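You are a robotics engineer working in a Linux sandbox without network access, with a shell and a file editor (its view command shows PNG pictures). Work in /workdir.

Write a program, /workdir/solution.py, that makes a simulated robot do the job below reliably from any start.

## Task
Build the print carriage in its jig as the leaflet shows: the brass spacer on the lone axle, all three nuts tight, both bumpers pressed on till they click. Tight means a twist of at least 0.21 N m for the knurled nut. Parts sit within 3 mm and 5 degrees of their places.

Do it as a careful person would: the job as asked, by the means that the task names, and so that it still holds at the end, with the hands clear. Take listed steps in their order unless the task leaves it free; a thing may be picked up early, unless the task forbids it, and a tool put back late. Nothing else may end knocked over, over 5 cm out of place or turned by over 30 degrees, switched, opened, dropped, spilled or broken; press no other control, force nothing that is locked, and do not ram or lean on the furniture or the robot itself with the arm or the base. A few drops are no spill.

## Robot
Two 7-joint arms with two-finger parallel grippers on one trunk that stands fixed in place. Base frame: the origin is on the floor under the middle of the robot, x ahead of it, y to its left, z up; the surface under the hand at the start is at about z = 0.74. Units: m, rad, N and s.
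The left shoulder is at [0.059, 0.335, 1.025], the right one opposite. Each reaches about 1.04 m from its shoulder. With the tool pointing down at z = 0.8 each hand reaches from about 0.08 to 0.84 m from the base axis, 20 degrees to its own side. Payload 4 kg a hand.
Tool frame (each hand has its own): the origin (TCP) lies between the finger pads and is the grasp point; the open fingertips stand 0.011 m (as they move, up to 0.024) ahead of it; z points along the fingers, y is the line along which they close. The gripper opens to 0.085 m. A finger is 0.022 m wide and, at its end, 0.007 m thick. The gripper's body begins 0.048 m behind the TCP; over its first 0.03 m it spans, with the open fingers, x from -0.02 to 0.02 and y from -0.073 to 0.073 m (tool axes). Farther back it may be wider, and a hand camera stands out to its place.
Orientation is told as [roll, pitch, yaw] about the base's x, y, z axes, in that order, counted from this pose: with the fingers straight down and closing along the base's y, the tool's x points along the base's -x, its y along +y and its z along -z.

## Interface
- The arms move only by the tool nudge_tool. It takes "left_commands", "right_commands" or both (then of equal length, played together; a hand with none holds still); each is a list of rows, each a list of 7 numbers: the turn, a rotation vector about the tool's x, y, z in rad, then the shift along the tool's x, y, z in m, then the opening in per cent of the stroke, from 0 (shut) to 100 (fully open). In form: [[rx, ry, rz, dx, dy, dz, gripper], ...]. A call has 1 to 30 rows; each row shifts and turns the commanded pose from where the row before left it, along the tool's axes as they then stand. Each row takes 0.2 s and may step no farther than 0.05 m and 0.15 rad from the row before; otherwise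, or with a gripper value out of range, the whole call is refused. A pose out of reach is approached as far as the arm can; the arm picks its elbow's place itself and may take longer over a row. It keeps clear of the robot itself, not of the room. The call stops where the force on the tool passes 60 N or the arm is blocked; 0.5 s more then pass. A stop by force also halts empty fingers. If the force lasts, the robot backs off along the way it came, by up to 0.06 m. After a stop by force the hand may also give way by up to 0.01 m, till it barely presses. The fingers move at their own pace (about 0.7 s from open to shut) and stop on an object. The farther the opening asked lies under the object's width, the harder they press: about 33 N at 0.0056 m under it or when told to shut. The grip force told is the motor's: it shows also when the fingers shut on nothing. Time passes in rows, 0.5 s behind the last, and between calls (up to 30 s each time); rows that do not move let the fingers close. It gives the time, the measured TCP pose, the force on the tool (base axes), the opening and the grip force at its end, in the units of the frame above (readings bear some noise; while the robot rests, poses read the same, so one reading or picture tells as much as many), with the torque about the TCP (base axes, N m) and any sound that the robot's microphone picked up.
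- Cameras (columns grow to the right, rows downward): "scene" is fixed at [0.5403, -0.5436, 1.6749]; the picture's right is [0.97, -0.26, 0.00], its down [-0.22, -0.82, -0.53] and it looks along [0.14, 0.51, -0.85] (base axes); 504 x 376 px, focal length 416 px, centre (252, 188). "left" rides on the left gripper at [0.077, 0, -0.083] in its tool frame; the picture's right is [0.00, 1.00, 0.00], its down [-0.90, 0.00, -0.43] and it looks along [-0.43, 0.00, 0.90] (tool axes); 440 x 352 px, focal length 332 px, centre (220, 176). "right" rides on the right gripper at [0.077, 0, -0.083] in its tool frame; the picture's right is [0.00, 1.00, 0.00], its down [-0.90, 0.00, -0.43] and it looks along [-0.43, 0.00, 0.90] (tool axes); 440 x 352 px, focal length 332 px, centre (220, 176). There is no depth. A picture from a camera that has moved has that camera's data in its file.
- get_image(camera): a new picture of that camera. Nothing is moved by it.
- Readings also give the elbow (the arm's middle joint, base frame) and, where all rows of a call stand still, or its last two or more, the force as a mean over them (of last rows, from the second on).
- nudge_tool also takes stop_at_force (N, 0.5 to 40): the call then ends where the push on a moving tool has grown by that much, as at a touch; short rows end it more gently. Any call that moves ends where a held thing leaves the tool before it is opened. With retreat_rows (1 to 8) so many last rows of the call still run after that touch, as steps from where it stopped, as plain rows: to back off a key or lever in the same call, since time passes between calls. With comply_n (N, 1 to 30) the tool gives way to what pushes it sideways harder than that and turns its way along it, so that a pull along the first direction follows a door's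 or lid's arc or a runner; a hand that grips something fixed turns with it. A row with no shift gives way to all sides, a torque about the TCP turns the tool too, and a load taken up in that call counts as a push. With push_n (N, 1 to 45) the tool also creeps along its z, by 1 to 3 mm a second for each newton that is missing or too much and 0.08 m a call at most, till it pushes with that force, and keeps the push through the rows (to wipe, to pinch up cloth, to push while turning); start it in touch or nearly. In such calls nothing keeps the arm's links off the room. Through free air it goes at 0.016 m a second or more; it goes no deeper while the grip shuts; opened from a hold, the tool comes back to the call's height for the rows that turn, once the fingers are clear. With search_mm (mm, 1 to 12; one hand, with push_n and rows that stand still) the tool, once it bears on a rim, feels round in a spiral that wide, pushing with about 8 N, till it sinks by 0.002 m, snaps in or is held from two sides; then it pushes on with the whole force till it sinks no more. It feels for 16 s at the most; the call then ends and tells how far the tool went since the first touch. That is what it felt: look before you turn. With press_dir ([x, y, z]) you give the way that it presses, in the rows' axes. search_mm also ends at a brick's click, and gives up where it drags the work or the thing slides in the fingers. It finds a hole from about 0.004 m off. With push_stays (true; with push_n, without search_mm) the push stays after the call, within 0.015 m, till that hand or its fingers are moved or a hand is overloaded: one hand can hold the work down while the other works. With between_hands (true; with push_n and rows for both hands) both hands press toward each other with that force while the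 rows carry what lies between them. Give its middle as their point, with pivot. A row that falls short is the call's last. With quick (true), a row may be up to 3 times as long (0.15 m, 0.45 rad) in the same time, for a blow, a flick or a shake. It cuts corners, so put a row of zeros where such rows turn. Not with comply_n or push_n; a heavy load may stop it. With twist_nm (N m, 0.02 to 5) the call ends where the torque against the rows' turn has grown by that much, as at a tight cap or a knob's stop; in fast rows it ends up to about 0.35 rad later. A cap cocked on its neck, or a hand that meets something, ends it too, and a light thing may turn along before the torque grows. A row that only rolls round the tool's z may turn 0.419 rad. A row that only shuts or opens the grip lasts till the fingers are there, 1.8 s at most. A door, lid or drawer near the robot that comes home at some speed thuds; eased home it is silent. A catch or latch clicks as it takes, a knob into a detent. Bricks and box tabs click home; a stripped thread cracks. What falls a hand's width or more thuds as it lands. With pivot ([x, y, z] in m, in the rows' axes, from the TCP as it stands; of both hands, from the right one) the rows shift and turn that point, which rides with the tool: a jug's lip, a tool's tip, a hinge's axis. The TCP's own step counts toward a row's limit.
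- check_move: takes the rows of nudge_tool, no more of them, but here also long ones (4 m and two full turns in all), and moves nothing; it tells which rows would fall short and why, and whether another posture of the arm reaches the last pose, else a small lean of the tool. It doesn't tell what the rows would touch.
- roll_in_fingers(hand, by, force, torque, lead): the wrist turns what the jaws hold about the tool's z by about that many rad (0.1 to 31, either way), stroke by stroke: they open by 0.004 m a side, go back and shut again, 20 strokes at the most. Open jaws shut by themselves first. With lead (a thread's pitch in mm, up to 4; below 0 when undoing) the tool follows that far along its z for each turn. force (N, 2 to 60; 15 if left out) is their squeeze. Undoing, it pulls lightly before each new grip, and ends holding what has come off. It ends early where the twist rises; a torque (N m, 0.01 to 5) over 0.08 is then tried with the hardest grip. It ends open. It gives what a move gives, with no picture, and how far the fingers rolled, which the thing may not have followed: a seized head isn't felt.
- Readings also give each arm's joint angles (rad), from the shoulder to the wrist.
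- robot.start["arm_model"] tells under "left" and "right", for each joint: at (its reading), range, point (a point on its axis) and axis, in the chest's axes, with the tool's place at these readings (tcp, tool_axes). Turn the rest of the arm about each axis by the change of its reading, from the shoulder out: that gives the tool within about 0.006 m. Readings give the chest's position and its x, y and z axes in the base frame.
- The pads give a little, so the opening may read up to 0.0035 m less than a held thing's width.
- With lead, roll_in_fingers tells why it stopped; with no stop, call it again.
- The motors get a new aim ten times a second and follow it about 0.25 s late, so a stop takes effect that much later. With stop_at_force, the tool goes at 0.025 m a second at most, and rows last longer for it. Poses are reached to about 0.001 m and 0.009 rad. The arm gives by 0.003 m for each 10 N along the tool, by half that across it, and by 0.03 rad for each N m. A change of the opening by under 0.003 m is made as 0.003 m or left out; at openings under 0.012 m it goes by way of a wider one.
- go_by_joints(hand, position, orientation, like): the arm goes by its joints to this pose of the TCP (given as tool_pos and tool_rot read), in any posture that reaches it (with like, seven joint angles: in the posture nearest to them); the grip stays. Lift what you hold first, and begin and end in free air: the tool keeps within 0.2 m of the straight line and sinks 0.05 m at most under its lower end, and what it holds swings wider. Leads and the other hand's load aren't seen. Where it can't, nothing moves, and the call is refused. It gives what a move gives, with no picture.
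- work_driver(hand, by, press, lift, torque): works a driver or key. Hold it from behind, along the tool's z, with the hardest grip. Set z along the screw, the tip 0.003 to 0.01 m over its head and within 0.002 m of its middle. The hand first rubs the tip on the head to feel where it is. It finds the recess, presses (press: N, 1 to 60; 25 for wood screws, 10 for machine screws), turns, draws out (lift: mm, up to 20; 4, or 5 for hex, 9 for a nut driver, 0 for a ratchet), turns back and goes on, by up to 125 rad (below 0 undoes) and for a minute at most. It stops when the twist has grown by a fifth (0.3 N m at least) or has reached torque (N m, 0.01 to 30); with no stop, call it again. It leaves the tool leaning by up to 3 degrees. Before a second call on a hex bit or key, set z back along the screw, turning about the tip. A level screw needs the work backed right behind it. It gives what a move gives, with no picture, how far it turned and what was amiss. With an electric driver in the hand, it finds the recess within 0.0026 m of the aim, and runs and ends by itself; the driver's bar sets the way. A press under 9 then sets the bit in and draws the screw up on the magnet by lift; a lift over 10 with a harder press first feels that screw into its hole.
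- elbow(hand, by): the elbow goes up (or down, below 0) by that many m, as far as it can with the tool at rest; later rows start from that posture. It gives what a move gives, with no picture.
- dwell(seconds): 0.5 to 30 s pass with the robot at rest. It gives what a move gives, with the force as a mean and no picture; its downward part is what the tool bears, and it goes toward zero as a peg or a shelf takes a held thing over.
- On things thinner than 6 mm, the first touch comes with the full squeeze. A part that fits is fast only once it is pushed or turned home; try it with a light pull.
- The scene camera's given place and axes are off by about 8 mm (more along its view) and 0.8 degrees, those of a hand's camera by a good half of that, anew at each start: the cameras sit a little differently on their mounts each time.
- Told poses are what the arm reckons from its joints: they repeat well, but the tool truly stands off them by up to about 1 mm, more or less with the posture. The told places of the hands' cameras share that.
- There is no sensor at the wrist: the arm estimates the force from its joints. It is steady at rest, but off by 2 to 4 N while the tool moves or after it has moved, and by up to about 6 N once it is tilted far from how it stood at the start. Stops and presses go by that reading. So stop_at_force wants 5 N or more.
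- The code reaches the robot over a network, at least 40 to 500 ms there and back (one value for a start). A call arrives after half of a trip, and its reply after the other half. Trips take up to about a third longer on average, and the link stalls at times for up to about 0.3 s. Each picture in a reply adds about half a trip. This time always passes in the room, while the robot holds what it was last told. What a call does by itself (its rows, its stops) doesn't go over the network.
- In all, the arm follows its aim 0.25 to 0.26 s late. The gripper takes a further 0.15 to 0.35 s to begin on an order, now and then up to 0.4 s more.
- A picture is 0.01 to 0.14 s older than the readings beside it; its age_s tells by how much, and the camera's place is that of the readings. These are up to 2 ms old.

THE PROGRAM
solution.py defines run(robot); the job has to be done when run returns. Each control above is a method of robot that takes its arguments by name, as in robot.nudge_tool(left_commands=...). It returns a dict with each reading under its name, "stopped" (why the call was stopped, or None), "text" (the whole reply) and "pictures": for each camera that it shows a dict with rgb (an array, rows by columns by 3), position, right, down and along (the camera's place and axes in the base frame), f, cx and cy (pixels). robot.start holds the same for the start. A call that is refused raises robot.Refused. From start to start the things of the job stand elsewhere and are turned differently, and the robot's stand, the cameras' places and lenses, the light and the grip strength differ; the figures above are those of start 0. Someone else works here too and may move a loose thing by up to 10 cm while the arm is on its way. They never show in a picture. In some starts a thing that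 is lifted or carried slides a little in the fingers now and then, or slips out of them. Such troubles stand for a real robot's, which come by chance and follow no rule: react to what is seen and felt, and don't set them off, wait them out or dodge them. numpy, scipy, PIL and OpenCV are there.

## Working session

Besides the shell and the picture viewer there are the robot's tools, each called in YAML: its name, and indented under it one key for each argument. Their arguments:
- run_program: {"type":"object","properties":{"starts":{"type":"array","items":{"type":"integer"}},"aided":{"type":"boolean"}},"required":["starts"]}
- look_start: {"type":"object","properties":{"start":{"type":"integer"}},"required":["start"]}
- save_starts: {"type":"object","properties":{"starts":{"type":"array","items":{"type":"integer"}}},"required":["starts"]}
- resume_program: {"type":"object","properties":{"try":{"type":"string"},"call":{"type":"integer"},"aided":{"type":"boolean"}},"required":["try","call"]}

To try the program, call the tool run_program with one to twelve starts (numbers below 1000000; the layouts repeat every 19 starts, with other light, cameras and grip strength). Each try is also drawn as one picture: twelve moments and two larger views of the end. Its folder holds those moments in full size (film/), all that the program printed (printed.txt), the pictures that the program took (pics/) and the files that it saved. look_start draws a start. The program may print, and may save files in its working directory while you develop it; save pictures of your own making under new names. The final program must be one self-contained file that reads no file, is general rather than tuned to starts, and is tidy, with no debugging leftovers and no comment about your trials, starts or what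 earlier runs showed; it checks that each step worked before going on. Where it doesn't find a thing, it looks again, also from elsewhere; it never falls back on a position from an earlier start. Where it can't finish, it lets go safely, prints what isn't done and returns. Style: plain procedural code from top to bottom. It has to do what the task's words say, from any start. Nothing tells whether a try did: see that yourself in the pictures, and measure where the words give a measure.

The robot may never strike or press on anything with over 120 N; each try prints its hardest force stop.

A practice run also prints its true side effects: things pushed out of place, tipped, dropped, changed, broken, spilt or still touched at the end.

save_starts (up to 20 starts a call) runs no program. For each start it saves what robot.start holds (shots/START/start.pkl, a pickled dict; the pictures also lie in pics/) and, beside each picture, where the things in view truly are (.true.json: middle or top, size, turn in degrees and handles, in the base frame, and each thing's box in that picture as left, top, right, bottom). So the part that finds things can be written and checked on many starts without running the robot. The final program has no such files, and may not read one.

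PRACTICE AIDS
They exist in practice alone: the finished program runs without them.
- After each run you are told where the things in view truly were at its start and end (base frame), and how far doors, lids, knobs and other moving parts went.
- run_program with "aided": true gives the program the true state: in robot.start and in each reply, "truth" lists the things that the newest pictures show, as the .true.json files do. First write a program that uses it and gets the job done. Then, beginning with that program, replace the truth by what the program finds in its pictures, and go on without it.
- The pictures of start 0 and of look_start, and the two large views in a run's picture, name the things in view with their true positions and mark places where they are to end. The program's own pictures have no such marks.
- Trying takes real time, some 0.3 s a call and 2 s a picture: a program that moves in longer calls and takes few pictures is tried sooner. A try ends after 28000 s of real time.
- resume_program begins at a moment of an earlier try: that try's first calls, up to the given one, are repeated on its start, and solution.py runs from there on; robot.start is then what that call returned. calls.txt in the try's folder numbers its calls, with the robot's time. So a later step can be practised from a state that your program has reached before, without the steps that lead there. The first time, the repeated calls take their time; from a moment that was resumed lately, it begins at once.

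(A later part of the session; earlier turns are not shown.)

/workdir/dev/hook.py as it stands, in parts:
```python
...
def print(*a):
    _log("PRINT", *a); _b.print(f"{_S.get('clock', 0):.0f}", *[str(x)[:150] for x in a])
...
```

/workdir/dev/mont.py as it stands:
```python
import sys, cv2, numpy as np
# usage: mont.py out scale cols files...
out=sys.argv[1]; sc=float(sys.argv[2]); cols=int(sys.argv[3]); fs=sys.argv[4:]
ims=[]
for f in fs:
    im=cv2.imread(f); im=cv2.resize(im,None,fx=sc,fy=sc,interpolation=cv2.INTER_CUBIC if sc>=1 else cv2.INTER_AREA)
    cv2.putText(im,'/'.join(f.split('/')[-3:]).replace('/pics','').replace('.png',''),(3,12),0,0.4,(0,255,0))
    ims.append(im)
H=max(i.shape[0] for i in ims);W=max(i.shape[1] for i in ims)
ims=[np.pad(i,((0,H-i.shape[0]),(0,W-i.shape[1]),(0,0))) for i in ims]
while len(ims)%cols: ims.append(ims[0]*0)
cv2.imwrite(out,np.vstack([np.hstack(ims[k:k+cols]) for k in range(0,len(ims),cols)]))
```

```bash
cd /workdir; grep -A60 "#344 " runs/013_start4/log.txt | grep -v "  \. " | cut -c1-170 | head -8; grep "PLAN_MOVE" runs/013_start4/log.txt | tail -22 | cut -c1-12,75-190 | awk 'NR%4==1'; grep -A100 "#318 " runs/013_start11/log.txt | grep -v "  \. " | cut -c1-150 | head -8; ls runs/013_start4/pics | grep right.png | tail -60 | tr '\n' ' ' | cut -c1-200; ls runs/013_start11/pics | grep png | tail -44 | tr '\n' ' '
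```

```text
 782.4 #344 PRINT Trying again: the right hand was stopped on its way: stopped in row 4 (right hand): the held thing left the tool; the commanded pose is now the measured
 789.5 #348 PLAN_MOVE  nut ((0.034,0.058,0.041),(0.034,-0.058,0.041)) -> {cost=3.717 part={kind=nut pose=[0.7432, -0.0354, 0.74, 0.0002] trust=1} hand=right grip={kind=nu
 796.5 #351 CONFIRM -> {kind=nut pose=[0.7425, -0.0347, 0.74, 0.3851] trust=1} [0.3s]
 799.5 #353 locate nut d(mm) [0.2, 0.3, 0.0, 1.1] 1.00
 805.8 #357 locate nut d(mm) [-0.0, 0.5, 0.0, -0.3] 0.98
 805.8 #357 HELD_SHIFT  right -> ([-0.0003, -0.0004, -0.0003],0.9783) [0.0s]
 805.8 #357 RESTING_POSE  right right -> [0.6893, -0.2, 0.7691, 0.0, 0.08, -2.6994] [0.0s]
 825.4 #365 PLAN_MOVE  nut ((0.034,0.058,0.041),(0.034,-0.058,0.041)) -> {cost=0.02023 part={kind=nut pose=[0.69, -0.1997, 0.74, -3.223] trust=0.5} hand=right grip={kind=
1171.9 #472 d=nut pose=[0.3845, -0.4263, 0.74, 1.0561] trust=0.7222} hand=right grip={kind=nut offset=[0.0, 0.0, 0.0287] turn=0.
1267.6 #526 d=nut pose=[0.3843, -0.4265, 0.74, -1.08] trust=0.6667} hand=right grip={kind=nut offset=[0.0, 0.0, 0.0287] turn=0.5
1502.9 #672 d=nut pose=[0.3845, -0.4261, 0.74, 1.0878] trust=0.6667} hand=right grip={kind=nut offset=[0.0, 0.0, 0.0287] turn=0.
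1615.0 #736 d=nut pose=[0.3844, -0.4262, 0.74, -0.3597] trust=0.7037} hand=right grip={kind=nut offset=[0.0, 0.0, 0.0287] turn=0
1711.5 #790 d=nut pose=[0.3843, -0.4264, 0.74, -1.0858] trust=0.6667} hand=right grip={kind=nut offset=[0.0, 0.0, 0.0287] turn=0
1849.6 #872 d=nut pose=[0.3849, -0.4264, 0.74, 0.9809] trust=0.8} hand=right grip={kind=nut offset=[0.0, 0.0, 0.0287] turn=0.523
 457.8 #318 PRINT Trying again: the right hand was stopped on its way: stopped in row 6 (right hand): the held thing left the tool; the commanded pose
 463.6 #322 PLAN_MOVE  nut ((-0.036,0,0.041),(0.034,0.058,0.041),(0.034,-0.058,0.041)) -> {cost=0.2223 part={kind=nut pose=[0.4834, 0.0439, 0.74, -0.1
 467.8 #325 CONFIRM -> {kind=nut pose=[0.4836, 0.0433, 0.74, -0.0985] trust=1} [0.3s]
 470.1 #327 locate nut d(mm) [-0.3, -0.0, 0.0, 0.1] 0.96
 474.4 #331 locate nut d(mm) [-0.3, -0.1, 0.0, -0.1] 1.00
 474.4 #331 HELD_SHIFT  left -> ([-0.0003, -0.0001, -0.0001],1) [0.0s]
 478.6 #335 locate nut d(mm) [-0.3, 0.1, 0.0, 1.3] 0.87
 478.6 #335 HELD_SHIFT  left -> ([-0.0003, 0.0001, 0.0013],0.8667) [0.0s]
618_right.png 620_right.png 639_right.png 644_right.png 646_right.png 666_right.png 671_right.png 674_right.png 694_right.png 696_right.png 698_right.png 700_right.png 702_right.png 704_right.png 722_
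373_left.png 377_left.png 391_left.png 396_right.png 398_right.png 402_right.png 406_right.png 419_right.png 423_left.png 425_left.png 427_left.png 429_left.png 431_left.png 433_left.png 437_right.png 439_right.png 441_right.png 443_right.png 445_right.png 447_right.png 452_left.png 454_left.png 456_left.png 458_left.png 460_left.png 462_left.png 466_right.png 468_right.png 470_right.png 472_right.png 474_right.png 476_right.png 480_left.png 482_left.png 484_left.png 486_left.png 488_left.png 490_left.png 494_right.png 497_right.png 499_right.png 501_right.png 503_right.png 505_right.png 
```

```bash
cd /workdir; python3 dev/mont.py dev/a.png 1 3 runs/013_start4/pics/{644,646}_right.png runs/013_start11/pics/{437,439,441,443}_right.png
```

```text
(no output)
```

View /workdir/dev/a.png

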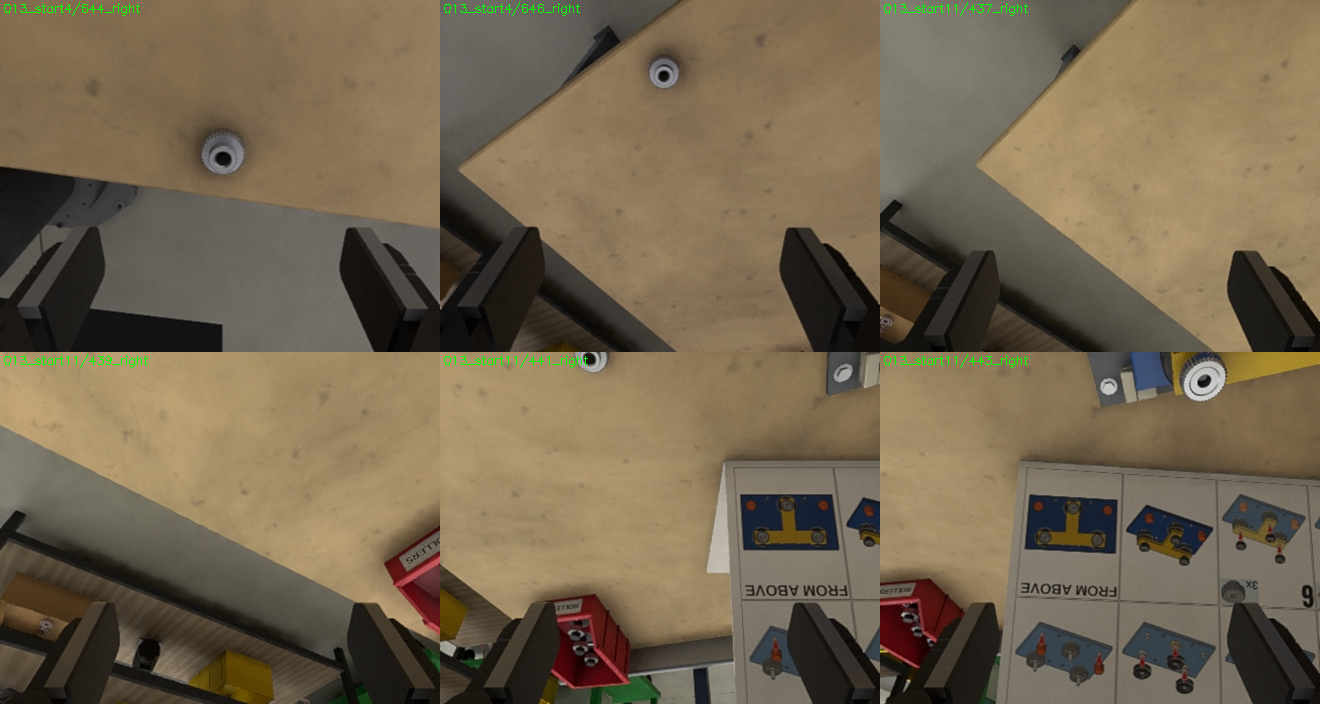

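```bash
cd /workdir
python3 - <<'E'
import cv2,numpy as np,glob,json
T=[]
for f in sorted(glob.glob('runs/013_start11/pics/*_right.png'))+sorted(glob.glob('runs/013_start11/pics/*_left.png')):
    n=int(f.split('/')[-1][:3])
    if n<420: continue
    j=json.load(open(f[:-3]+'json')); T.append((n,f))
print(j.keys())
E
python3 dev/mont.py dev/a.png 0.75 4 runs/013_start11/pics/{445,447,468,470,474,476,499,505}_right.png
```

```text
dict_keys(['position', 'right', 'down', 'along', 'f', 'cx', 'cy', 'age_s'])
```

View /workdir/dev/a.png

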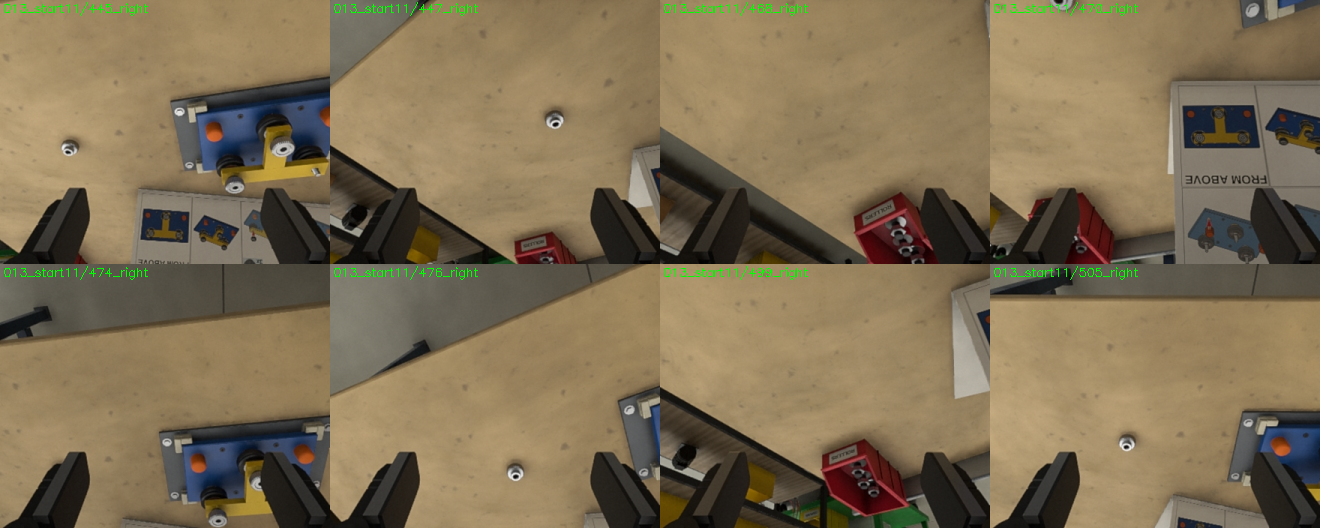

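```bash
cd /workdir && wc -l src/*.py && cat src/a_head.py
```

```text
   70 src/a_head.py
  339 src/b_vision.py
  150 src/c_motion.py
  108 src/d_looking.py
  139 src/e_plan.py
  223 src/f_job.py
 1029 total
"""Build the print carriage in its jig: spacers, wheels, bumpers, yoke, nuts.

A pose of a hand is [x, y, z, roll, pitch, yaw], as the robot reads it. A pose
of a thing is [x, y, z, yaw], with z at its underside. Things are found and
measured with the hand cameras, which are first calibrated on the carriage plate.
One arm works at a time, while the other is parked.
"""
from types import SimpleNamespace

import cv2
import numpy as np
from scipy import ndimage
from scipy.optimize import least_squares, linear_sum_assignment
from scipy.spatial import cKDTree
from scipy.spatial.transform import Rotation

TABLE = 0.74
TABLE_COLOUR = np.array([160.0, 132.0, 92.0])

# The robot.
SIDE = {"left": 1, "right": -1}
SHOULDER = {hand: np.array([0.06, 0.33 * side, 1.0247]) for hand, side in SIDE.items()}
WRIST_TO_TCP = 0.3095
REACH = (0.26, 0.724)           # from the shoulder to the wrist
TWIST_RANGE = (0.2, 5.2)        # of the yaw, outward from the arm's heading
FINGERS_DOWN = np.diag([-1.0, 1.0, -1.0])
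CAMERA_PLACE = np.array([0.077, 0.0, -0.083])
CAMERA_AXES = np.array([[0.0, -0.903, -0.4296], [1.0, 0.0, 0.0], [0.0, -0.4296, 0.903]])
STROKE = 0.085
PARK_JOINTS = [-0.6, 0.15, -0.4, 1.95, 0.1, 1.05, 2.2]
STILL = [0.0] * 6
MAP_CELL = 0.004

# The plate in its own frame: z from its top face, x away from the lone axle.
PLATE_TOP = 0.764
PLATE_HALF = (0.0617, 0.0996)
JIG_HALF = (0.082, 0.132)
AXLES = [(-0.036, 0.0), (0.034, 0.058), (0.034, -0.058)]
PEGS = [(-0.036, 0.078), (-0.036, -0.078)]
SCREWS = [(-0.050, 0.040), (-0.050, -0.040), (0.0451, 0.018), (0.0451, -0.018)]
AXLE_TOP = 0.051
PEG_TOP = 0.0107

# The parts: width in the fingers, height, how far over the underside the fingertips stay.
WIDTH = {"brass spacer": 0.023, "round spacer": 0.021, "wheel": 0.044,
         "bumper": 0.023, "yoke": 0.028, "nut": 0.028}
HEIGHT = {"brass spacer": 0.012, "round spacer": 0.012, "wheel": 0.015,
          "bumper": 0.020, "yoke": 0.010, "nut": 0.018}
TIP_GAP = {"brass spacer": 0.002, "round spacer": 0.002, "wheel": 0.002,
           "bumper": 0.005, "yoke": 0.002, "nut": 0.005}
COLOUR_RING = {"brass spacer": ("yellow", 7, 11), "round spacer": ("steel", 7, 10), "wheel": ("black", 16, 20),
               "bumper": ("orange", 0, 9), "yoke": ("yellow", 0, 12), "nut": ("steel", 6, 13)}      # radii in mm
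HEXAGON = [(0.0133 * np.cos(angle), 0.0133 * np.sin(angle)) for angle in np.radians(range(30, 360, 60))]
YOKE_CORNERS = [(0.048, -0.074), (0.048, 0.074), (0.020, 0.074), (0.020, 0.014),
                (-0.052, 0.014), (-0.052, -0.014), (0.020, -0.014), (0.020, -0.074)]

# The leaflet's steps: the part, and its seats on the plate.
STEPS = [("brass spacer", [(*AXLES[0], 0.0)]),
         ("round spacer", [(*axle, 0.0) for axle in AXLES[1:]]),
         ("wheel", [(*axle, 0.012) for axle in AXLES]),
         ("bumper", [(*peg, 0.0) for peg in PEGS]),
         ("yoke", [(0.0, 0.0, 0.031)]),
         ("nut", [(*axle, 0.041) for axle in AXLES])]

# Layers of a picture in which edges are measured, and the eyes that an edge shows to.
# An edge in the layer HUE may rise or fall: a grey part stands before a warm or a blue ground.
STEEL, YELLOW, ORANGE, BLUE, HUE = range(5)
ANY_SIDE, FROM_BEHIND, FROM_FRONT = 0, 1, -1
```

```bash
cd /workdir && cat src/b_vision.py
```

```text
# ---------------------------------------------------------------- geometry

def turned(points, yaw):
    """Points or vectors (x, y, z) turned about the vertical."""
    return np.asarray(points) @ Rotation.from_euler("z", yaw).as_matrix().T


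def placed(points, pose):
    """Points of a thing's own frame in the base frame."""
    return turned(points, pose[3]) + pose[:3]


def relative(points, pose):
    """Points of the base frame in a thing's own frame."""
    return turned(np.asarray(points) - pose[:3], -pose[3])


def wrapped(angle, period=2 * np.pi):
    return (angle + period / 2) % period - period / 2


def box_distance(points, half_x, half_y):
    return np.linalg.norm(np.maximum(abs(points[..., :2]) - [half_x, half_y], 0), axis=-1)


# ---------------------------------------------------------------- outlines
# An outline has one row for each edge point: the point, the direction in which
# its layer falls off, the layer, and the side from which the edge is seen.

def ring(centre, z, radius, falls, layer, side=ANY_SIDE, count=28):
    angle = np.arange(count) * 2 * np.pi / count
    outward = np.c_[np.cos(angle), np.sin(angle), np.zeros(count)]
    return np.c_[np.r_[centre, z] + radius * outward, falls * outward, np.tile([layer, side], (count, 1))]


def polygon(corners, z, layer, side):
    rows = []
    for a, b in zip(np.array(corners), np.roll(corners, -1, axis=0)):
        length = np.linalg.norm(b - a)
        along = (b - a) / length
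        for share in np.linspace(0.0025, length - 0.0025, max(5, int(length / 0.005))):
            rows.append([*(a + share * along), z, along[1], -along[0], 0, layer, side])
    return np.array(rows)


def outline(kind):
    middle = (0.0, 0.0)
    if kind == "plate":
        x, y = PLATE_HALF
        return np.vstack([polygon([(x, -y), (x, y), (-x, y), (-x, -y)], -0.001, BLUE, FROM_BEHIND),
                          *[ring(screw, 0.0007, 0.004, -1, BLUE, count=16) for screw in SCREWS],
                          *[ring(axle, AXLE_TOP, 0.003, 1, STEEL, count=16) for axle in AXLES],
                          *[ring(peg, PEG_TOP, 0.0043, 1, STEEL, count=16) for peg in PEGS]])
    top = HEIGHT[kind]
    if kind == "yoke":
        return np.vstack([polygon(YOKE_CORNERS, top, YELLOW, FROM_BEHIND),
                          polygon(YOKE_CORNERS, 0.0005, YELLOW, FROM_FRONT),
                          *[ring(axle, top, 0.0045, -1, YELLOW, FROM_BEHIND) for axle in AXLES]])
    if kind == "bumper":
        return np.vstack([ring(middle, 0.0165, 0.011, 1, ORANGE, FROM_BEHIND, 48),
                          ring(middle, 0.0, 0.0113, 1, ORANGE, FROM_FRONT, 48)])
    if kind == "brass spacer":
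        return np.vstack([ring(middle, top, 0.0067, -1, YELLOW), ring(middle, top, 0.0116, 1, YELLOW, FROM_BEHIND)])
    if kind == "wheel":
        return np.vstack([ring(middle, top, 0.0097, -1, ORANGE), ring(middle, top, 0.0119, 1, ORANGE),
                          ring(middle, top, 0.0073, -1, STEEL), ring(middle, top, 0.0142, 1, STEEL),
                          ring(middle, top - 0.002, 0.0218, 1, HUE, FROM_BEHIND, 48),
                          ring(middle, 0.002, 0.0218, 1, HUE, FROM_FRONT)])
    if kind == "round spacer":
        return np.vstack([ring(middle, top, 0.0071, -1, STEEL), ring(middle, top, 0.0102, 1, STEEL, FROM_FRONT),
                          ring(middle, top, 0.0104, 1, HUE, FROM_BEHIND, 48)])
    return np.vstack([ring(middle, top, 0.004, -1, STEEL), ring(middle, top - 0.001, 0.0135, 1, HUE, FROM_BEHIND, 48)])


# ---------------------------------------------------------------- pictures

def tint(rgb):
    """How much warmer and redder than the table the pixels are, and how bright against it."""
    level = np.log((np.maximum(rgb, 0) + 6) / (TABLE_COLOUR + 6))
    return level[..., 0] - level[..., 2], level[..., 0] - level[..., 1], np.exp(level[..., 1])


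def table_colour(pictures, guess):
    """The table's colour in these pictures, found from a guess at it."""
    pixels = np.vstack([cv2.blur(picture["rgb"], (5, 5))[::4, ::4].reshape(-1, 3) for picture in pictures])
    for tolerance in (0.15, 0.12, 0.1):
        warmth, redness, brightness = tint(pixels * (TABLE_COLOUR / guess))
        alike = (abs(warmth) < tolerance) & (abs(redness) < tolerance) & (brightness > 0.45)
        if alike.mean() > 0.08:
            guess = np.median(pixels[alike], axis=0)
    return guess


def make_view(picture, colour, mount, opening=STROKE):
    """A picture balanced on the table's colour, with its edge layers and its camera."""
    rgb = (picture["rgb"] * (TABLE_COLOUR / table_colour([picture], colour))).astype(np.float32)
    rgb = cv2.GaussianBlur(rgb, (0, 0), 0.7)
    red, green, blue = rgb.transpose(2, 0, 1)
    axes = Rotation.from_matrix(np.array([picture["right"], picture["down"], picture["along"]]).T).as_matrix()
    tool_axes = axes @ CAMERA_AXES.T
    layers = np.stack([rgb.min(axis=2), 0.9 * green - 1.3 * blue, red - green, blue - red, blue - red])
    view = SimpleNamespace(rgb=rgb, layers=layers,
                           focus=picture["f"], centre=np.array([picture["cx"], picture["cy"]]) - 0.5,
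                           told_eye=np.array(picture["position"]), told_axes=axes, opening=opening,
                           tool_axes=tool_axes, tcp=picture["position"] - tool_axes @ CAMERA_PLACE)
    return mounted(view, mount)


def mounted(view, mount):
    """The view with its camera shifted and turned on the mount."""
    eye = view.told_eye + view.told_axes @ mount[:3]
    axes = view.told_axes @ Rotation.from_rotvec(mount[3:]).as_matrix()
    return SimpleNamespace(**{**vars(view), "eye": eye, "axes": axes})


def project(view, points):
    seen = (points - view.eye) @ view.axes
    return view.centre + view.focus * seen[..., :2] / np.maximum(seen[..., 2:], 1e-3)


def tip_lead(opening):
    """How far the fingertips stand ahead of the TCP."""
    return np.interp(opening, [0.021, 0.030, 0.044, 0.051, 0.070, STROKE], [0.024, 0.0236, 0.022, 0.0206, 0.016, 0.0107])


def in_sight(view, points):
    """Whether the points are inside the picture and not behind a finger."""
    pixel = project(view, points)
    seen = ((pixel > 1) & (pixel < np.array(view.rgb.shape[1::-1]) - 2)).all(axis=-1)
    eye = (view.eye - view.tcp) @ view.tool_axes
    ray = (points - view.eye) @ view.tool_axes
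    for x in (0.013, 0.004, -0.004, -0.013):
        share = (x - eye[0]) / np.minimum(ray[..., 0], -1e-6)
        y, z = eye[1] + share * ray[..., 1], eye[2] + share * ray[..., 2]
        seen &= (share > 1) | (abs(y) < view.opening / 2 - 0.002) | (z > tip_lead(view.opening) + 0.002)
    return seen


def grid(centre, half, cell):
    """A square of level points round a centre, with rows along x and columns along y."""
    steps = np.arange(-half, half + cell / 2, cell)
    return np.stack(np.meshgrid(steps, steps, [0.0], indexing="ij"), axis=-1)[:, :, 0] + centre


def colours(view, points):
    """Masks over a grid of points: what is in sight there, and what it looks like."""
    rgb = cv2.remap(view.rgb, project(view, points).astype(np.float32), None, cv2.INTER_LINEAR)
    warmth, redness, brightness = tint(rgb)
    seen = in_sight(view, points)
    masks = {"table": (abs(warmth) < 0.2) & (brightness > 0.4),
             "steel": (warmth < -0.24) & (warmth > -0.9) & (brightness > 0.45),
             "black": (warmth < -0.15) & (warmth > -0.9) & (brightness < 0.6),
             "yellow": (warmth > 0.3) & (redness < 0.35),
             "orange": (warmth > 0.4) & (redness >= 0.35),
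             "blue": warmth < -1.1}
    return {"seen": seen, **{name: mask & seen for name, mask in masks.items()}}


# ---------------------------------------------------------------- measuring

def sample(view, pixels, layer):
    layer = np.broadcast_to(layer, pixels.shape[:-1])
    return ndimage.map_coordinates(view.layers, [layer, pixels[..., 1], pixels[..., 0]], order=1, mode="nearest")


def contrast(view, before, after, layer):
    fall = sample(view, before, layer) - sample(view, after, layer)
    return np.where(layer == HUE, abs(fall), fall)


def facing(view, edges, pose):
    """The rows of an outline that this view can show."""
    points, falls = placed(edges[:, :3], pose), turned(edges[:, 3:6], pose[3])
    shown = edges[:, 7] * np.sum((points - view.eye) * falls, axis=1) >= 0
    return edges[shown & in_sight(view, points)]


def best_shift(view, edges, pose, shifts):
    """Of the given shifts of a pose, the one that lays the outline best on the picture."""
    points = placed(edges[:, :3], pose) + shifts[:, None]
    step = 0.0012 * turned(edges[:, 3:6], pose[3])
    fall = contrast(view, project(view, points - step), project(view, points + step), edges[:, 6])
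    return shifts[np.clip(fall, -20, 45).sum(axis=1).argmax()]


def measure_edges(view, edges, pose, span):
    """The edge points that show within a span of the outline: own place, pixel and normal."""
    points, falls = placed(edges[:, :3], pose), turned(edges[:, 3:6], pose[3])
    track = project(view, points[:, None] + np.linspace(-span, span, 25)[:, None] * falls[:, None])
    along = project(view, points + 1e-4 * np.cross([0, 0, 1], falls)) - project(view, points)
    normal = along[:, ::-1] * [1, -1] / np.linalg.norm(along, axis=1, keepdims=True)
    normal *= np.sign(np.sum(normal * (track[:, -1] - track[:, 0]), axis=1))[:, None]
    fall = contrast(view, track - normal[:, None], track + normal[:, None], edges[:, 6:7])
    row, peak = np.arange(len(edges)), fall.argmax(axis=1)
    near = np.linalg.norm(track - track[row, peak][:, None], axis=2) < 2.5
    weight = np.maximum(fall - 0.6 * fall[row, peak][:, None], 0) * near + 1e-9
    pixel = (weight[..., None] * track).sum(axis=1) / weight.sum(axis=1)[:, None]
    found = (fall[row, peak] > 9) & (peak > 0) & (peak < 24)
    return edges[found, :3], pixel[found], normal[found]


def misfit(view, measured, pose):
    points, pixel, normal = measured
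    return np.sum((project(view, placed(points, pose)) - pixel) * normal, axis=1)


def solve(errors, start):
    return least_squares(errors, start, loss="cauchy", f_scale=0.5, x_scale=0.001, max_nfev=25).x


def locate(view, kind, guess, within, doubt=(0.01, 0.01, 1e-5, 0.1)):
    """A thing's pose near a guess, and the share of its outline that bears it out."""
    edges = facing(view, outline(kind), guess)
    if len(edges) < 16:
        return np.array(guess), 0.0
    pose = guess + np.r_[best_shift(view, edges, guess, grid(0.0, within, 0.001).reshape(-1, 3)), 0]
    for span in (0.004 if kind == "yoke" else 0.002, 0.002, 0.0015):
        measured = measure_edges(view, edges, pose, span)
        start = pose
        pose = solve(lambda new: np.r_[misfit(view, measured, new), 0.3 * (new - start) / doubt], start)
    return pose, np.sum(abs(misfit(view, measured, pose)) < 1.0) / len(edges)


def calibrate(views, plate):
    """The camera's mount and the plate's pose, from several views of the plate."""
    shifts = np.vstack([grid([0, 0, z], 0.02, 0.002).reshape(-1, 3) for z in (-0.01, -0.005, 0, 0.005, 0.01)])
    measures = []
    for view in views:
        edges = facing(view, outline("plate"), plate)
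        pose = plate + np.r_[best_shift(view, edges[edges[:, 6] == BLUE], plate, shifts), 0]
        pose, _ = locate(view, "plate", pose, 0.002, (0.01, 0.01, 0.01, 0.1))
        measures.append(measure_edges(view, facing(view, outline("plate"), pose), pose, 0.002))

    def errors(values):
        misfits = [misfit(mounted(view, values[:6]), measured, plate + np.insert(values[6:], 2, 0))
                   for view, measured in zip(views, measures)]
        return np.r_[np.concatenate(misfits), values[3:6] * 300]

    values = least_squares(errors, np.zeros(9), loss="soft_l1", x_scale=0.001).x
    for span in (0.002, 0.0015):
        pose = plate + np.insert(values[6:], 2, 0)
        edges = [facing(mounted(view, values[:6]), outline("plate"), pose) for view in views]
        measures = [measure_edges(mounted(view, values[:6]), rows, pose, span) for view, rows in zip(views, edges)]
        values = solve(errors, values)
    share = np.sum(abs(errors(values)) < 1.0) / sum(map(len, edges))
    return values[:6], plate + np.insert(values[6:], 2, 0), share


# ---------------------------------------------------------------- finding

def ground_grid(view, z, half, cell):
    """A grid of points at a height, round the place that the camera looks at."""
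    centre = view.eye + view.axes[:, 2] * (z - view.eye[2]) / view.axes[2, 2]
    return grid(centre, half, cell)


def spot_plate(view):
    """The plate's pose if the whole of it shows, else None. The screws tell its ends apart."""
    points = ground_grid(view, PLATE_TOP, 0.5, 0.002)
    blue = ndimage.binary_opening(colours(view, points)["blue"], iterations=2)
    labels, count = ndimage.label(blue)
    for label in range(1, count + 1):
        cells = (points[labels == label][:, :2] * 1000).astype(np.float32)
        (x, y), sides, angle = cv2.minAreaRect(cells)
        if np.allclose(sorted(sides), 2000 * np.array(PLATE_HALF), atol=14) and 4 * len(cells) > 0.7 * np.prod(sides):
            yaw = np.radians(angle) + (0 if sides[0] < sides[1] else np.pi / 2)
            fits = [locate(view, "plate", np.array([x / 1000, y / 1000, PLATE_TOP, wrapped(yaw + turn)]),
                           0.008, (0.01, 0.01, 0.01, 0.1)) for turn in (0, np.pi)]
            return max(fits, key=lambda fit: fit[1])[0] * [1, 1, 0, 1] + [0, 0, PLATE_TOP, 0]
    return None


def ring_mean(mask, inner, outer):
    radius = np.hypot(*np.mgrid[-outer:outer + 1, -outer:outer + 1])
    kernel = ((radius >= inner) & (radius <= outer)).astype(np.float32)
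    return cv2.filter2D(mask.astype(np.float32), -1, kernel / kernel.sum(), borderType=cv2.BORDER_CONSTANT)


def spot_round_parts(view, points, masks):
    """Guesses at the round parts: a ring of the part's colour with bare table round it."""
    for kind, clear in (("brass spacer", 17), ("round spacer", 13), ("wheel", 26), ("bumper", 17), ("nut", 18)):
        colour, inner, outer = COLOUR_RING[kind]
        own, bare = ring_mean(masks[colour], inner, outer), ring_mean(masks["table"], clear, clear + 4)
        score = cv2.GaussianBlur(own + 0.3 * bare, (0, 0), 2.5)
        peaks = (own > 0.6) & (bare > 0.45) & (score == cv2.dilate(score, np.ones((13, 13), np.uint8)))
        for point in points[peaks]:
            height = TABLE + HEIGHT[kind] * (0.5 if kind == "bumper" else 1.0)
            x, y, _ = view.eye + (point - view.eye) * (height - view.eye[2]) / (point[2] - view.eye[2])
            yield kind, np.array([x, y, TABLE, 0.0])


def yoke_distance(points):
    """How far points of the yoke's own frame lie outside it, seen from above."""
    return np.minimum(box_distance(points - [0.034, 0, 0], 0.014, 0.074),
                      box_distance(points - [-0.016, 0, 0], 0.036, 0.014))


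def spot_yoke(view, points, masks):
    """Guesses at the yoke: a large yellow patch, and the turn that covers most of it."""
    labels, count = ndimage.label(masks["yellow"])
    areas = np.bincount(labels.ravel())
    for label in np.flatnonzero((areas > 2500) & (areas < 9000)):
        patch = points[labels == label][::5]
        patch = view.eye + (patch - view.eye) * (TABLE + 0.005 - view.eye[2]) / (patch[0, 2] - view.eye[2])
        middle = np.r_[patch.mean(axis=0)[:2], TABLE]
        poses = [np.r_[middle - turned([0.0176, 0, 0], yaw), yaw] for yaw in np.radians(np.arange(-180, 180, 2))]
        yield "yoke", min(poses, key=lambda pose: yoke_distance(relative(patch, pose)).sum())


def hexagon_yaw(view, pose):
    """The turn of the brass spacer at which its silhouette covers the most brass."""
    brass = np.clip(view.layers[YELLOW], 0, 30) - 15
    corners = [(*corner, z) for corner in HEXAGON for z in (0.001, 0.010)]

    def cover(yaw):
        hull = cv2.convexHull((16 * project(view, placed(corners, np.r_[pose[:3], yaw]))).astype(np.int32))
        return np.sum(brass * cv2.fillConvexPoly(np.zeros(brass.shape, np.uint8), hull, 255, cv2.LINE_AA, 4))

    return max(np.radians(np.arange(-30, 30, 3)), key=cover)


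def spot_parts(view):
    """The parts that stand on the table in this view, each with its kind, pose and trust."""
    points = ground_grid(view, TABLE + 0.015, 0.3, 0.001)
    masks = colours(view, points)
    fits = []
    for kind, guess in [*spot_round_parts(view, points, masks), *spot_yoke(view, points, masks)]:
        pose, trust = locate(view, kind, guess, 0.006)
        if kind == "brass spacer":
            pose[3] = hexagon_yaw(view, pose)
        if trust > {"brass spacer": 0.5, "wheel": 0.4, "yoke": 0.0}.get(kind, 0.65):
            fits.append(SimpleNamespace(kind=kind, pose=pose, trust=trust))
    parts = []
    for fit in sorted(fits, key=lambda fit: -fit.trust):
        if all(np.linalg.norm((fit.pose - part.pose)[:2]) > 0.02 for part in parts):
            parts.append(fit)
    return parts
```

```bash
cd /workdir && cat src/c_motion.py src/d_looking.py
```

```text
# ---------------------------------------------------------------- the arms

def hand_axes(pose):
    return Rotation.from_euler("xyz", pose[3:]).as_matrix() @ FINGERS_DOWN


def heading(hand, point):
    """The direction in which a point lies from the shoulder."""
    x, y = point[:2] - SHOULDER[hand][:2]
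    return np.arctan2(y, x)


def twist(hand, pose):
    """How far the hand is turned outward from its arm's heading."""
    middle = np.mean(TWIST_RANGE)
    return middle + wrapped(SIDE[hand] * (pose[5] - heading(hand, pose)) - middle)


def hand_at(hand, point, turn, lean=0.0):
    """The pose of a hand at a point with this twist, and with its fingers tipped forward by the lean."""
    return np.r_[point[:3], 0.0, -lean, heading(hand, point) + SIDE[hand] * turn]


def raised(pose, height):
    return pose + height * np.eye(len(pose))[2]


def within_reach(hand, pose):
    """The pose, shifted on the level as far as the arm's length asks."""
    arm = pose[:3] - WRIST_TO_TCP * hand_axes(pose)[:, 2] - SHOULDER[hand]
    radius = np.linalg.norm(arm[:2])
    allowed = np.clip(radius, REACH[0], np.sqrt(REACH[1] ** 2 - arm[2] ** 2))
    return pose + np.r_[arm[:2] * (allowed / radius - 1), 0, 0, 0, 0]


def reaches(hand, pose):
    return (TWIST_RANGE[0] <= twist(hand, pose) <= TWIST_RANGE[1] and SIDE[hand] * heading(hand, pose) > -0.95
            and np.allclose(within_reach(hand, pose), pose))


def measured(state, hand):
    return np.r_[state.reply[hand + "_tool_pos"], state.reply[hand + "_tool_rot"]]


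def width(state, hand):
    return state.reply[hand + "_width"]


def nudge(state, hand, rows, **options):
    """Play rows with the present opening. Returns why the call was stopped, if it was."""
    rows = [[*map(float, row), 100 * state.opening[hand] / STROKE] for row in rows]
    state.reply = state.robot.nudge_tool(**{hand + "_commands": rows}, **options)
    state.clicked |= "snap" in state.reply["text"] or "click" in state.reply["text"]
    if state.reply["stopped"] or "push_n" in options:
        state.aim[hand] = measured(state, hand)
    return state.reply["stopped"]


def set_opening(state, hand, opening):
    state.opening[hand] = float(min(opening, STROKE))
    nudge(state, hand, [STILL])


def follow(state, hand, path, step=0.04, **options):
    """Go along a path of poses in even rows. Returns why the hand was stopped, if it was."""
    path = np.array([state.aim[hand], *path])
    path[:, 5] = np.unwrap(path[:, 5])
    change = abs(np.diff(path, axis=0))
    effort = np.maximum(np.linalg.norm(change[:, :3], axis=1) / step, change[:, 3:].sum(axis=1) / 0.14)
    effort = np.r_[0, np.cumsum(effort)]
    marks = np.linspace(0, effort[-1], int(effort[-1]) + 2)
    poses = np.transpose([np.interp(marks, effort, column) for column in path.T])
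    rows = [np.r_[Rotation.from_matrix(hand_axes(a).T @ hand_axes(b)).as_rotvec(), (b - a)[:3] @ hand_axes(a)]
            for a, b in zip(poses, poses[1:])] + [STILL]
    for first in range(0, len(rows), 30):
        stopped = nudge(state, hand, rows[first:first + 30], **options)
        if stopped:
            return stopped
    state.aim[hand] = path[-1]
    return None


def move(state, hand, *path, step=0.04):
    """Go along a path through free air."""
    stopped = follow(state, hand, path, step)
    if stopped:
        raise RuntimeError(f"the {hand} hand was stopped on its way: {stopped}")
    if np.linalg.norm((measured(state, hand) - path[-1])[:3]) > 0.012:
        state.aim[hand] = measured(state, hand)
        raise RuntimeError(f"the {hand} hand fell short of its goal")


def lower(state, hand, height, step=0.002):
    """Go straight down to a height, or until something is touched. Returns whether it was."""
    goal = raised(state.aim[hand], height - state.aim[hand][2])
    return bool(follow(state, hand, [goal], step, stop_at_force=7))


def at_safe_height(state, hand, pose):
    """The pose, raised so that the hand and its load clear the loose parts and, near the jig, the axles."""
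    overhang = 0.25 * abs(pose[4]) + (0.11 if state.held and state.held.kind == "yoke" else 0.025)
    gap = box_distance(relative(pose[:3], state.jig), *PLATE_HALF) - overhang
    height = np.interp(gap, [0.01, 0.05], [PLATE_TOP + 0.102, TABLE + 0.065])
    return within_reach(hand, raised(pose, max(height - pose[2], 0)))


def rise(state, hand):
    """Go up from a touch, and take the pose as it is then measured."""
    follow(state, hand, [at_safe_height(state, hand, state.aim[hand])], 0.012)
    state.aim[hand] = measured(state, hand)


def drawn_back(state, hand, pose):
    """The pose, drawn toward the shoulder until it is no longer behind the jig, where the leaflet stands."""
    arm = pose[:2] - SHOULDER[hand][:2]
    return pose - np.r_[arm * max(pose[0] - state.jig[0] - 0.04, 0) / arm[0], 0, 0, 0, 0]


def travel(state, hand, goal):
    """Go up, over to the goal and down. The hand turns only on the near side of the jig."""
    start = state.aim[hand]
    corners = [start, drawn_back(state, hand, start), drawn_back(state, hand, goal), goal]
    corners = [np.r_[pose[:3], twist(hand, pose), -pose[4]] for pose in corners]
    points = np.vstack([np.linspace(a, b, 20) for a, b in zip(corners, corners[1:])])
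    path = [at_safe_height(state, hand, hand_at(hand, point, *point[3:])) for point in points]
    if path[0][2] > start[2] + 0.002:
        move(state, hand, path[0], step=0.02)
    move(state, hand, *path, step=0.03 if state.held else 0.045)
    if path[-1][2] > goal[2] + 0.0005:
        move(state, hand, goal, step=0.015)


def park_pose(hand):
    return hand_at(hand, np.array([0.38, 0.45 * SIDE[hand], 1.0]), 0.6)


def settle(state, hand):
    """Bring the arm by its joints into its parking posture, from which its pose is known exactly."""
    pose = park_pose(hand)
    state.reply = state.robot.go_by_joints(hand=hand, position=pose[:3].tolist(),
                                           orientation=pose[3:].tolist(), like=PARK_JOINTS)
    state.aim[hand] = pose


def park(state, hand):
    if not np.array_equal(state.aim[hand], park_pose(hand)):
        travel(state, hand, park_pose(hand))
        settle(state, hand)


# ---------------------------------------------------------------- looking round

def take_picture(state, camera):
    return state.robot.get_image(camera=camera)["pictures"][camera]


def look(state, hand):
    return make_view(take_picture(state, hand), state.colour[hand], state.mount[hand], width(state, hand))


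def pictures_from(state, hand, poses):
    pictures = []
    for pose in poses:
        travel(state, hand, within_reach(hand, pose))
        pictures.append(take_picture(state, hand))
    return pictures


def find_plate(state):
    """The plate's rough pose, from the scene camera or else from a hand held high."""
    plate = spot_plate(make_view(take_picture(state, "scene"), TABLE_COLOUR, np.zeros(6), np.inf))
    for hand, side in SIDE.items():
        for x, y in ((0.42, 0.05), (0.54, 0.05), (0.54, 0.25), (0.42, 0.25)):
            if plate is None:
                move(state, hand, hand_at(hand, np.array([x, side * y, 1.08]), 0.3))
                plate = spot_plate(make_view(take_picture(state, hand), TABLE_COLOUR, np.zeros(6)))
        move(state, hand, park_pose(hand))
    if plate is None:
        raise RuntimeError("the carriage plate is nowhere to be seen")
    return plate


def survey_poses(state, hand, scatter=0.0):
    """Poses from which a hand sees its side of the table; with scatter, other ones each time."""
    poses = []
    for x, y, lean in ((-0.17, 0.38, 0.0), (0.06, 0.40, 0.15), (0.06, 0.22, 0.15), (0.06, 0.04, 0.15),
                       (-0.17, 0.04, 0.0), (-0.17, 0.21, 0.0)):
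        back, aside, turn, tip = scatter * state.dice.uniform([0, -0.08, 0, -0.1], [0.06, 0.08, 0.6, 0.3])
        point = np.array([state.jig[0] + x - back, state.jig[1] / 2 + SIDE[hand] * (y + aside), TABLE + 0.24])
        poses.append(hand_at(hand, point, 0.25 + turn, lean + tip))
    return poses


def calibration_poses(state, hand):
    """Poses that show the plate from both its ends, from two heights and with the hand turned."""
    return [hand_at(hand, placed([x, SIDE[hand] * y, z], state.jig), turn)
            for x, y, z, turn in ((-0.02, 0.05, 0.16, 0.3), (-0.02, -0.04, 0.11, 0.3), (0, 0, 0.125, 1.8), (0, 0, 0.125, 3.2))]


def part_distance(part, points):
    """How far points lie outside a part, seen from above."""
    points = relative(points, part.pose)
    if part.kind == "yoke":
        return yoke_distance(points)
    return np.linalg.norm(points[..., :2], axis=-1) - WIDTH[part.kind] / 2


def take_note(state, view):
    """Bring the list of loose parts and the map of the open table up to date. Returns the parts seen."""
    bare = ndimage.binary_opening(colours(view, state.ground)["table"], iterations=2)
    state.open_table |= bare
    state.parts = [part for part in state.parts if bare[part_distance(part, state.ground) <= 0].mean() < 0.7]
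    seen = spot_parts(view)
    for new in seen:
        alike = [old for old in state.parts
                 if old.kind == new.kind == "yoke" or np.linalg.norm((old.pose - new.pose)[:2]) < 0.018]
        if new.trust > 0.6 or all(new.trust > old.trust for old in alike):
            state.parts = [old for old in state.parts if not any(old is other for other in alike)] + [new]
        if new.trust > 0.6 or new.kind != "yoke":
            state.open_table |= part_distance(new, state.ground) < 0.012
    return seen


def get_bearings(state, hand):
    """Calibrate a hand's camera on the plate, and note what lies on its side of the table."""
    pictures = pictures_from(state, hand, survey_poses(state, hand))
    state.colour[hand] = table_colour(pictures, TABLE_COLOUR)
    plate = state.jig
    for _ in range(3):
        close_ups = pictures_from(state, hand, calibration_poses(state, hand))
        views = [make_view(picture, state.colour[hand], np.zeros(6)) for picture in close_ups]
        plate = next((pose for pose in map(spot_plate, views) if pose is not None), plate)
        state.mount[hand], state.plate[hand], share = calibrate(views, plate)
        if share > 0.7:
            break
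    else:
        raise RuntimeError(f"the {hand} camera does not make out the plate")
    state.jig = state.plate[hand]
    for picture in pictures + close_ups:
        take_note(state, make_view(picture, state.colour[hand], state.mount[hand]))
    state.open_table |= box_distance(relative(state.ground, state.jig), *JIG_HALF) < 0.012
    park(state, hand)


def parts_of(state, kind):
    return [part for part in state.parts if part.kind == kind]


def search_table(state, kind):
    """Look over the table from ever new places until a part of this kind is seen."""
    for hand in [*SIDE] * 3:
        for pose in survey_poses(state, hand, 1.0):
            if not parts_of(state, kind):
                travel(state, hand, within_reach(hand, pose))
                take_note(state, look(state, hand))
        park(state, hand)
```

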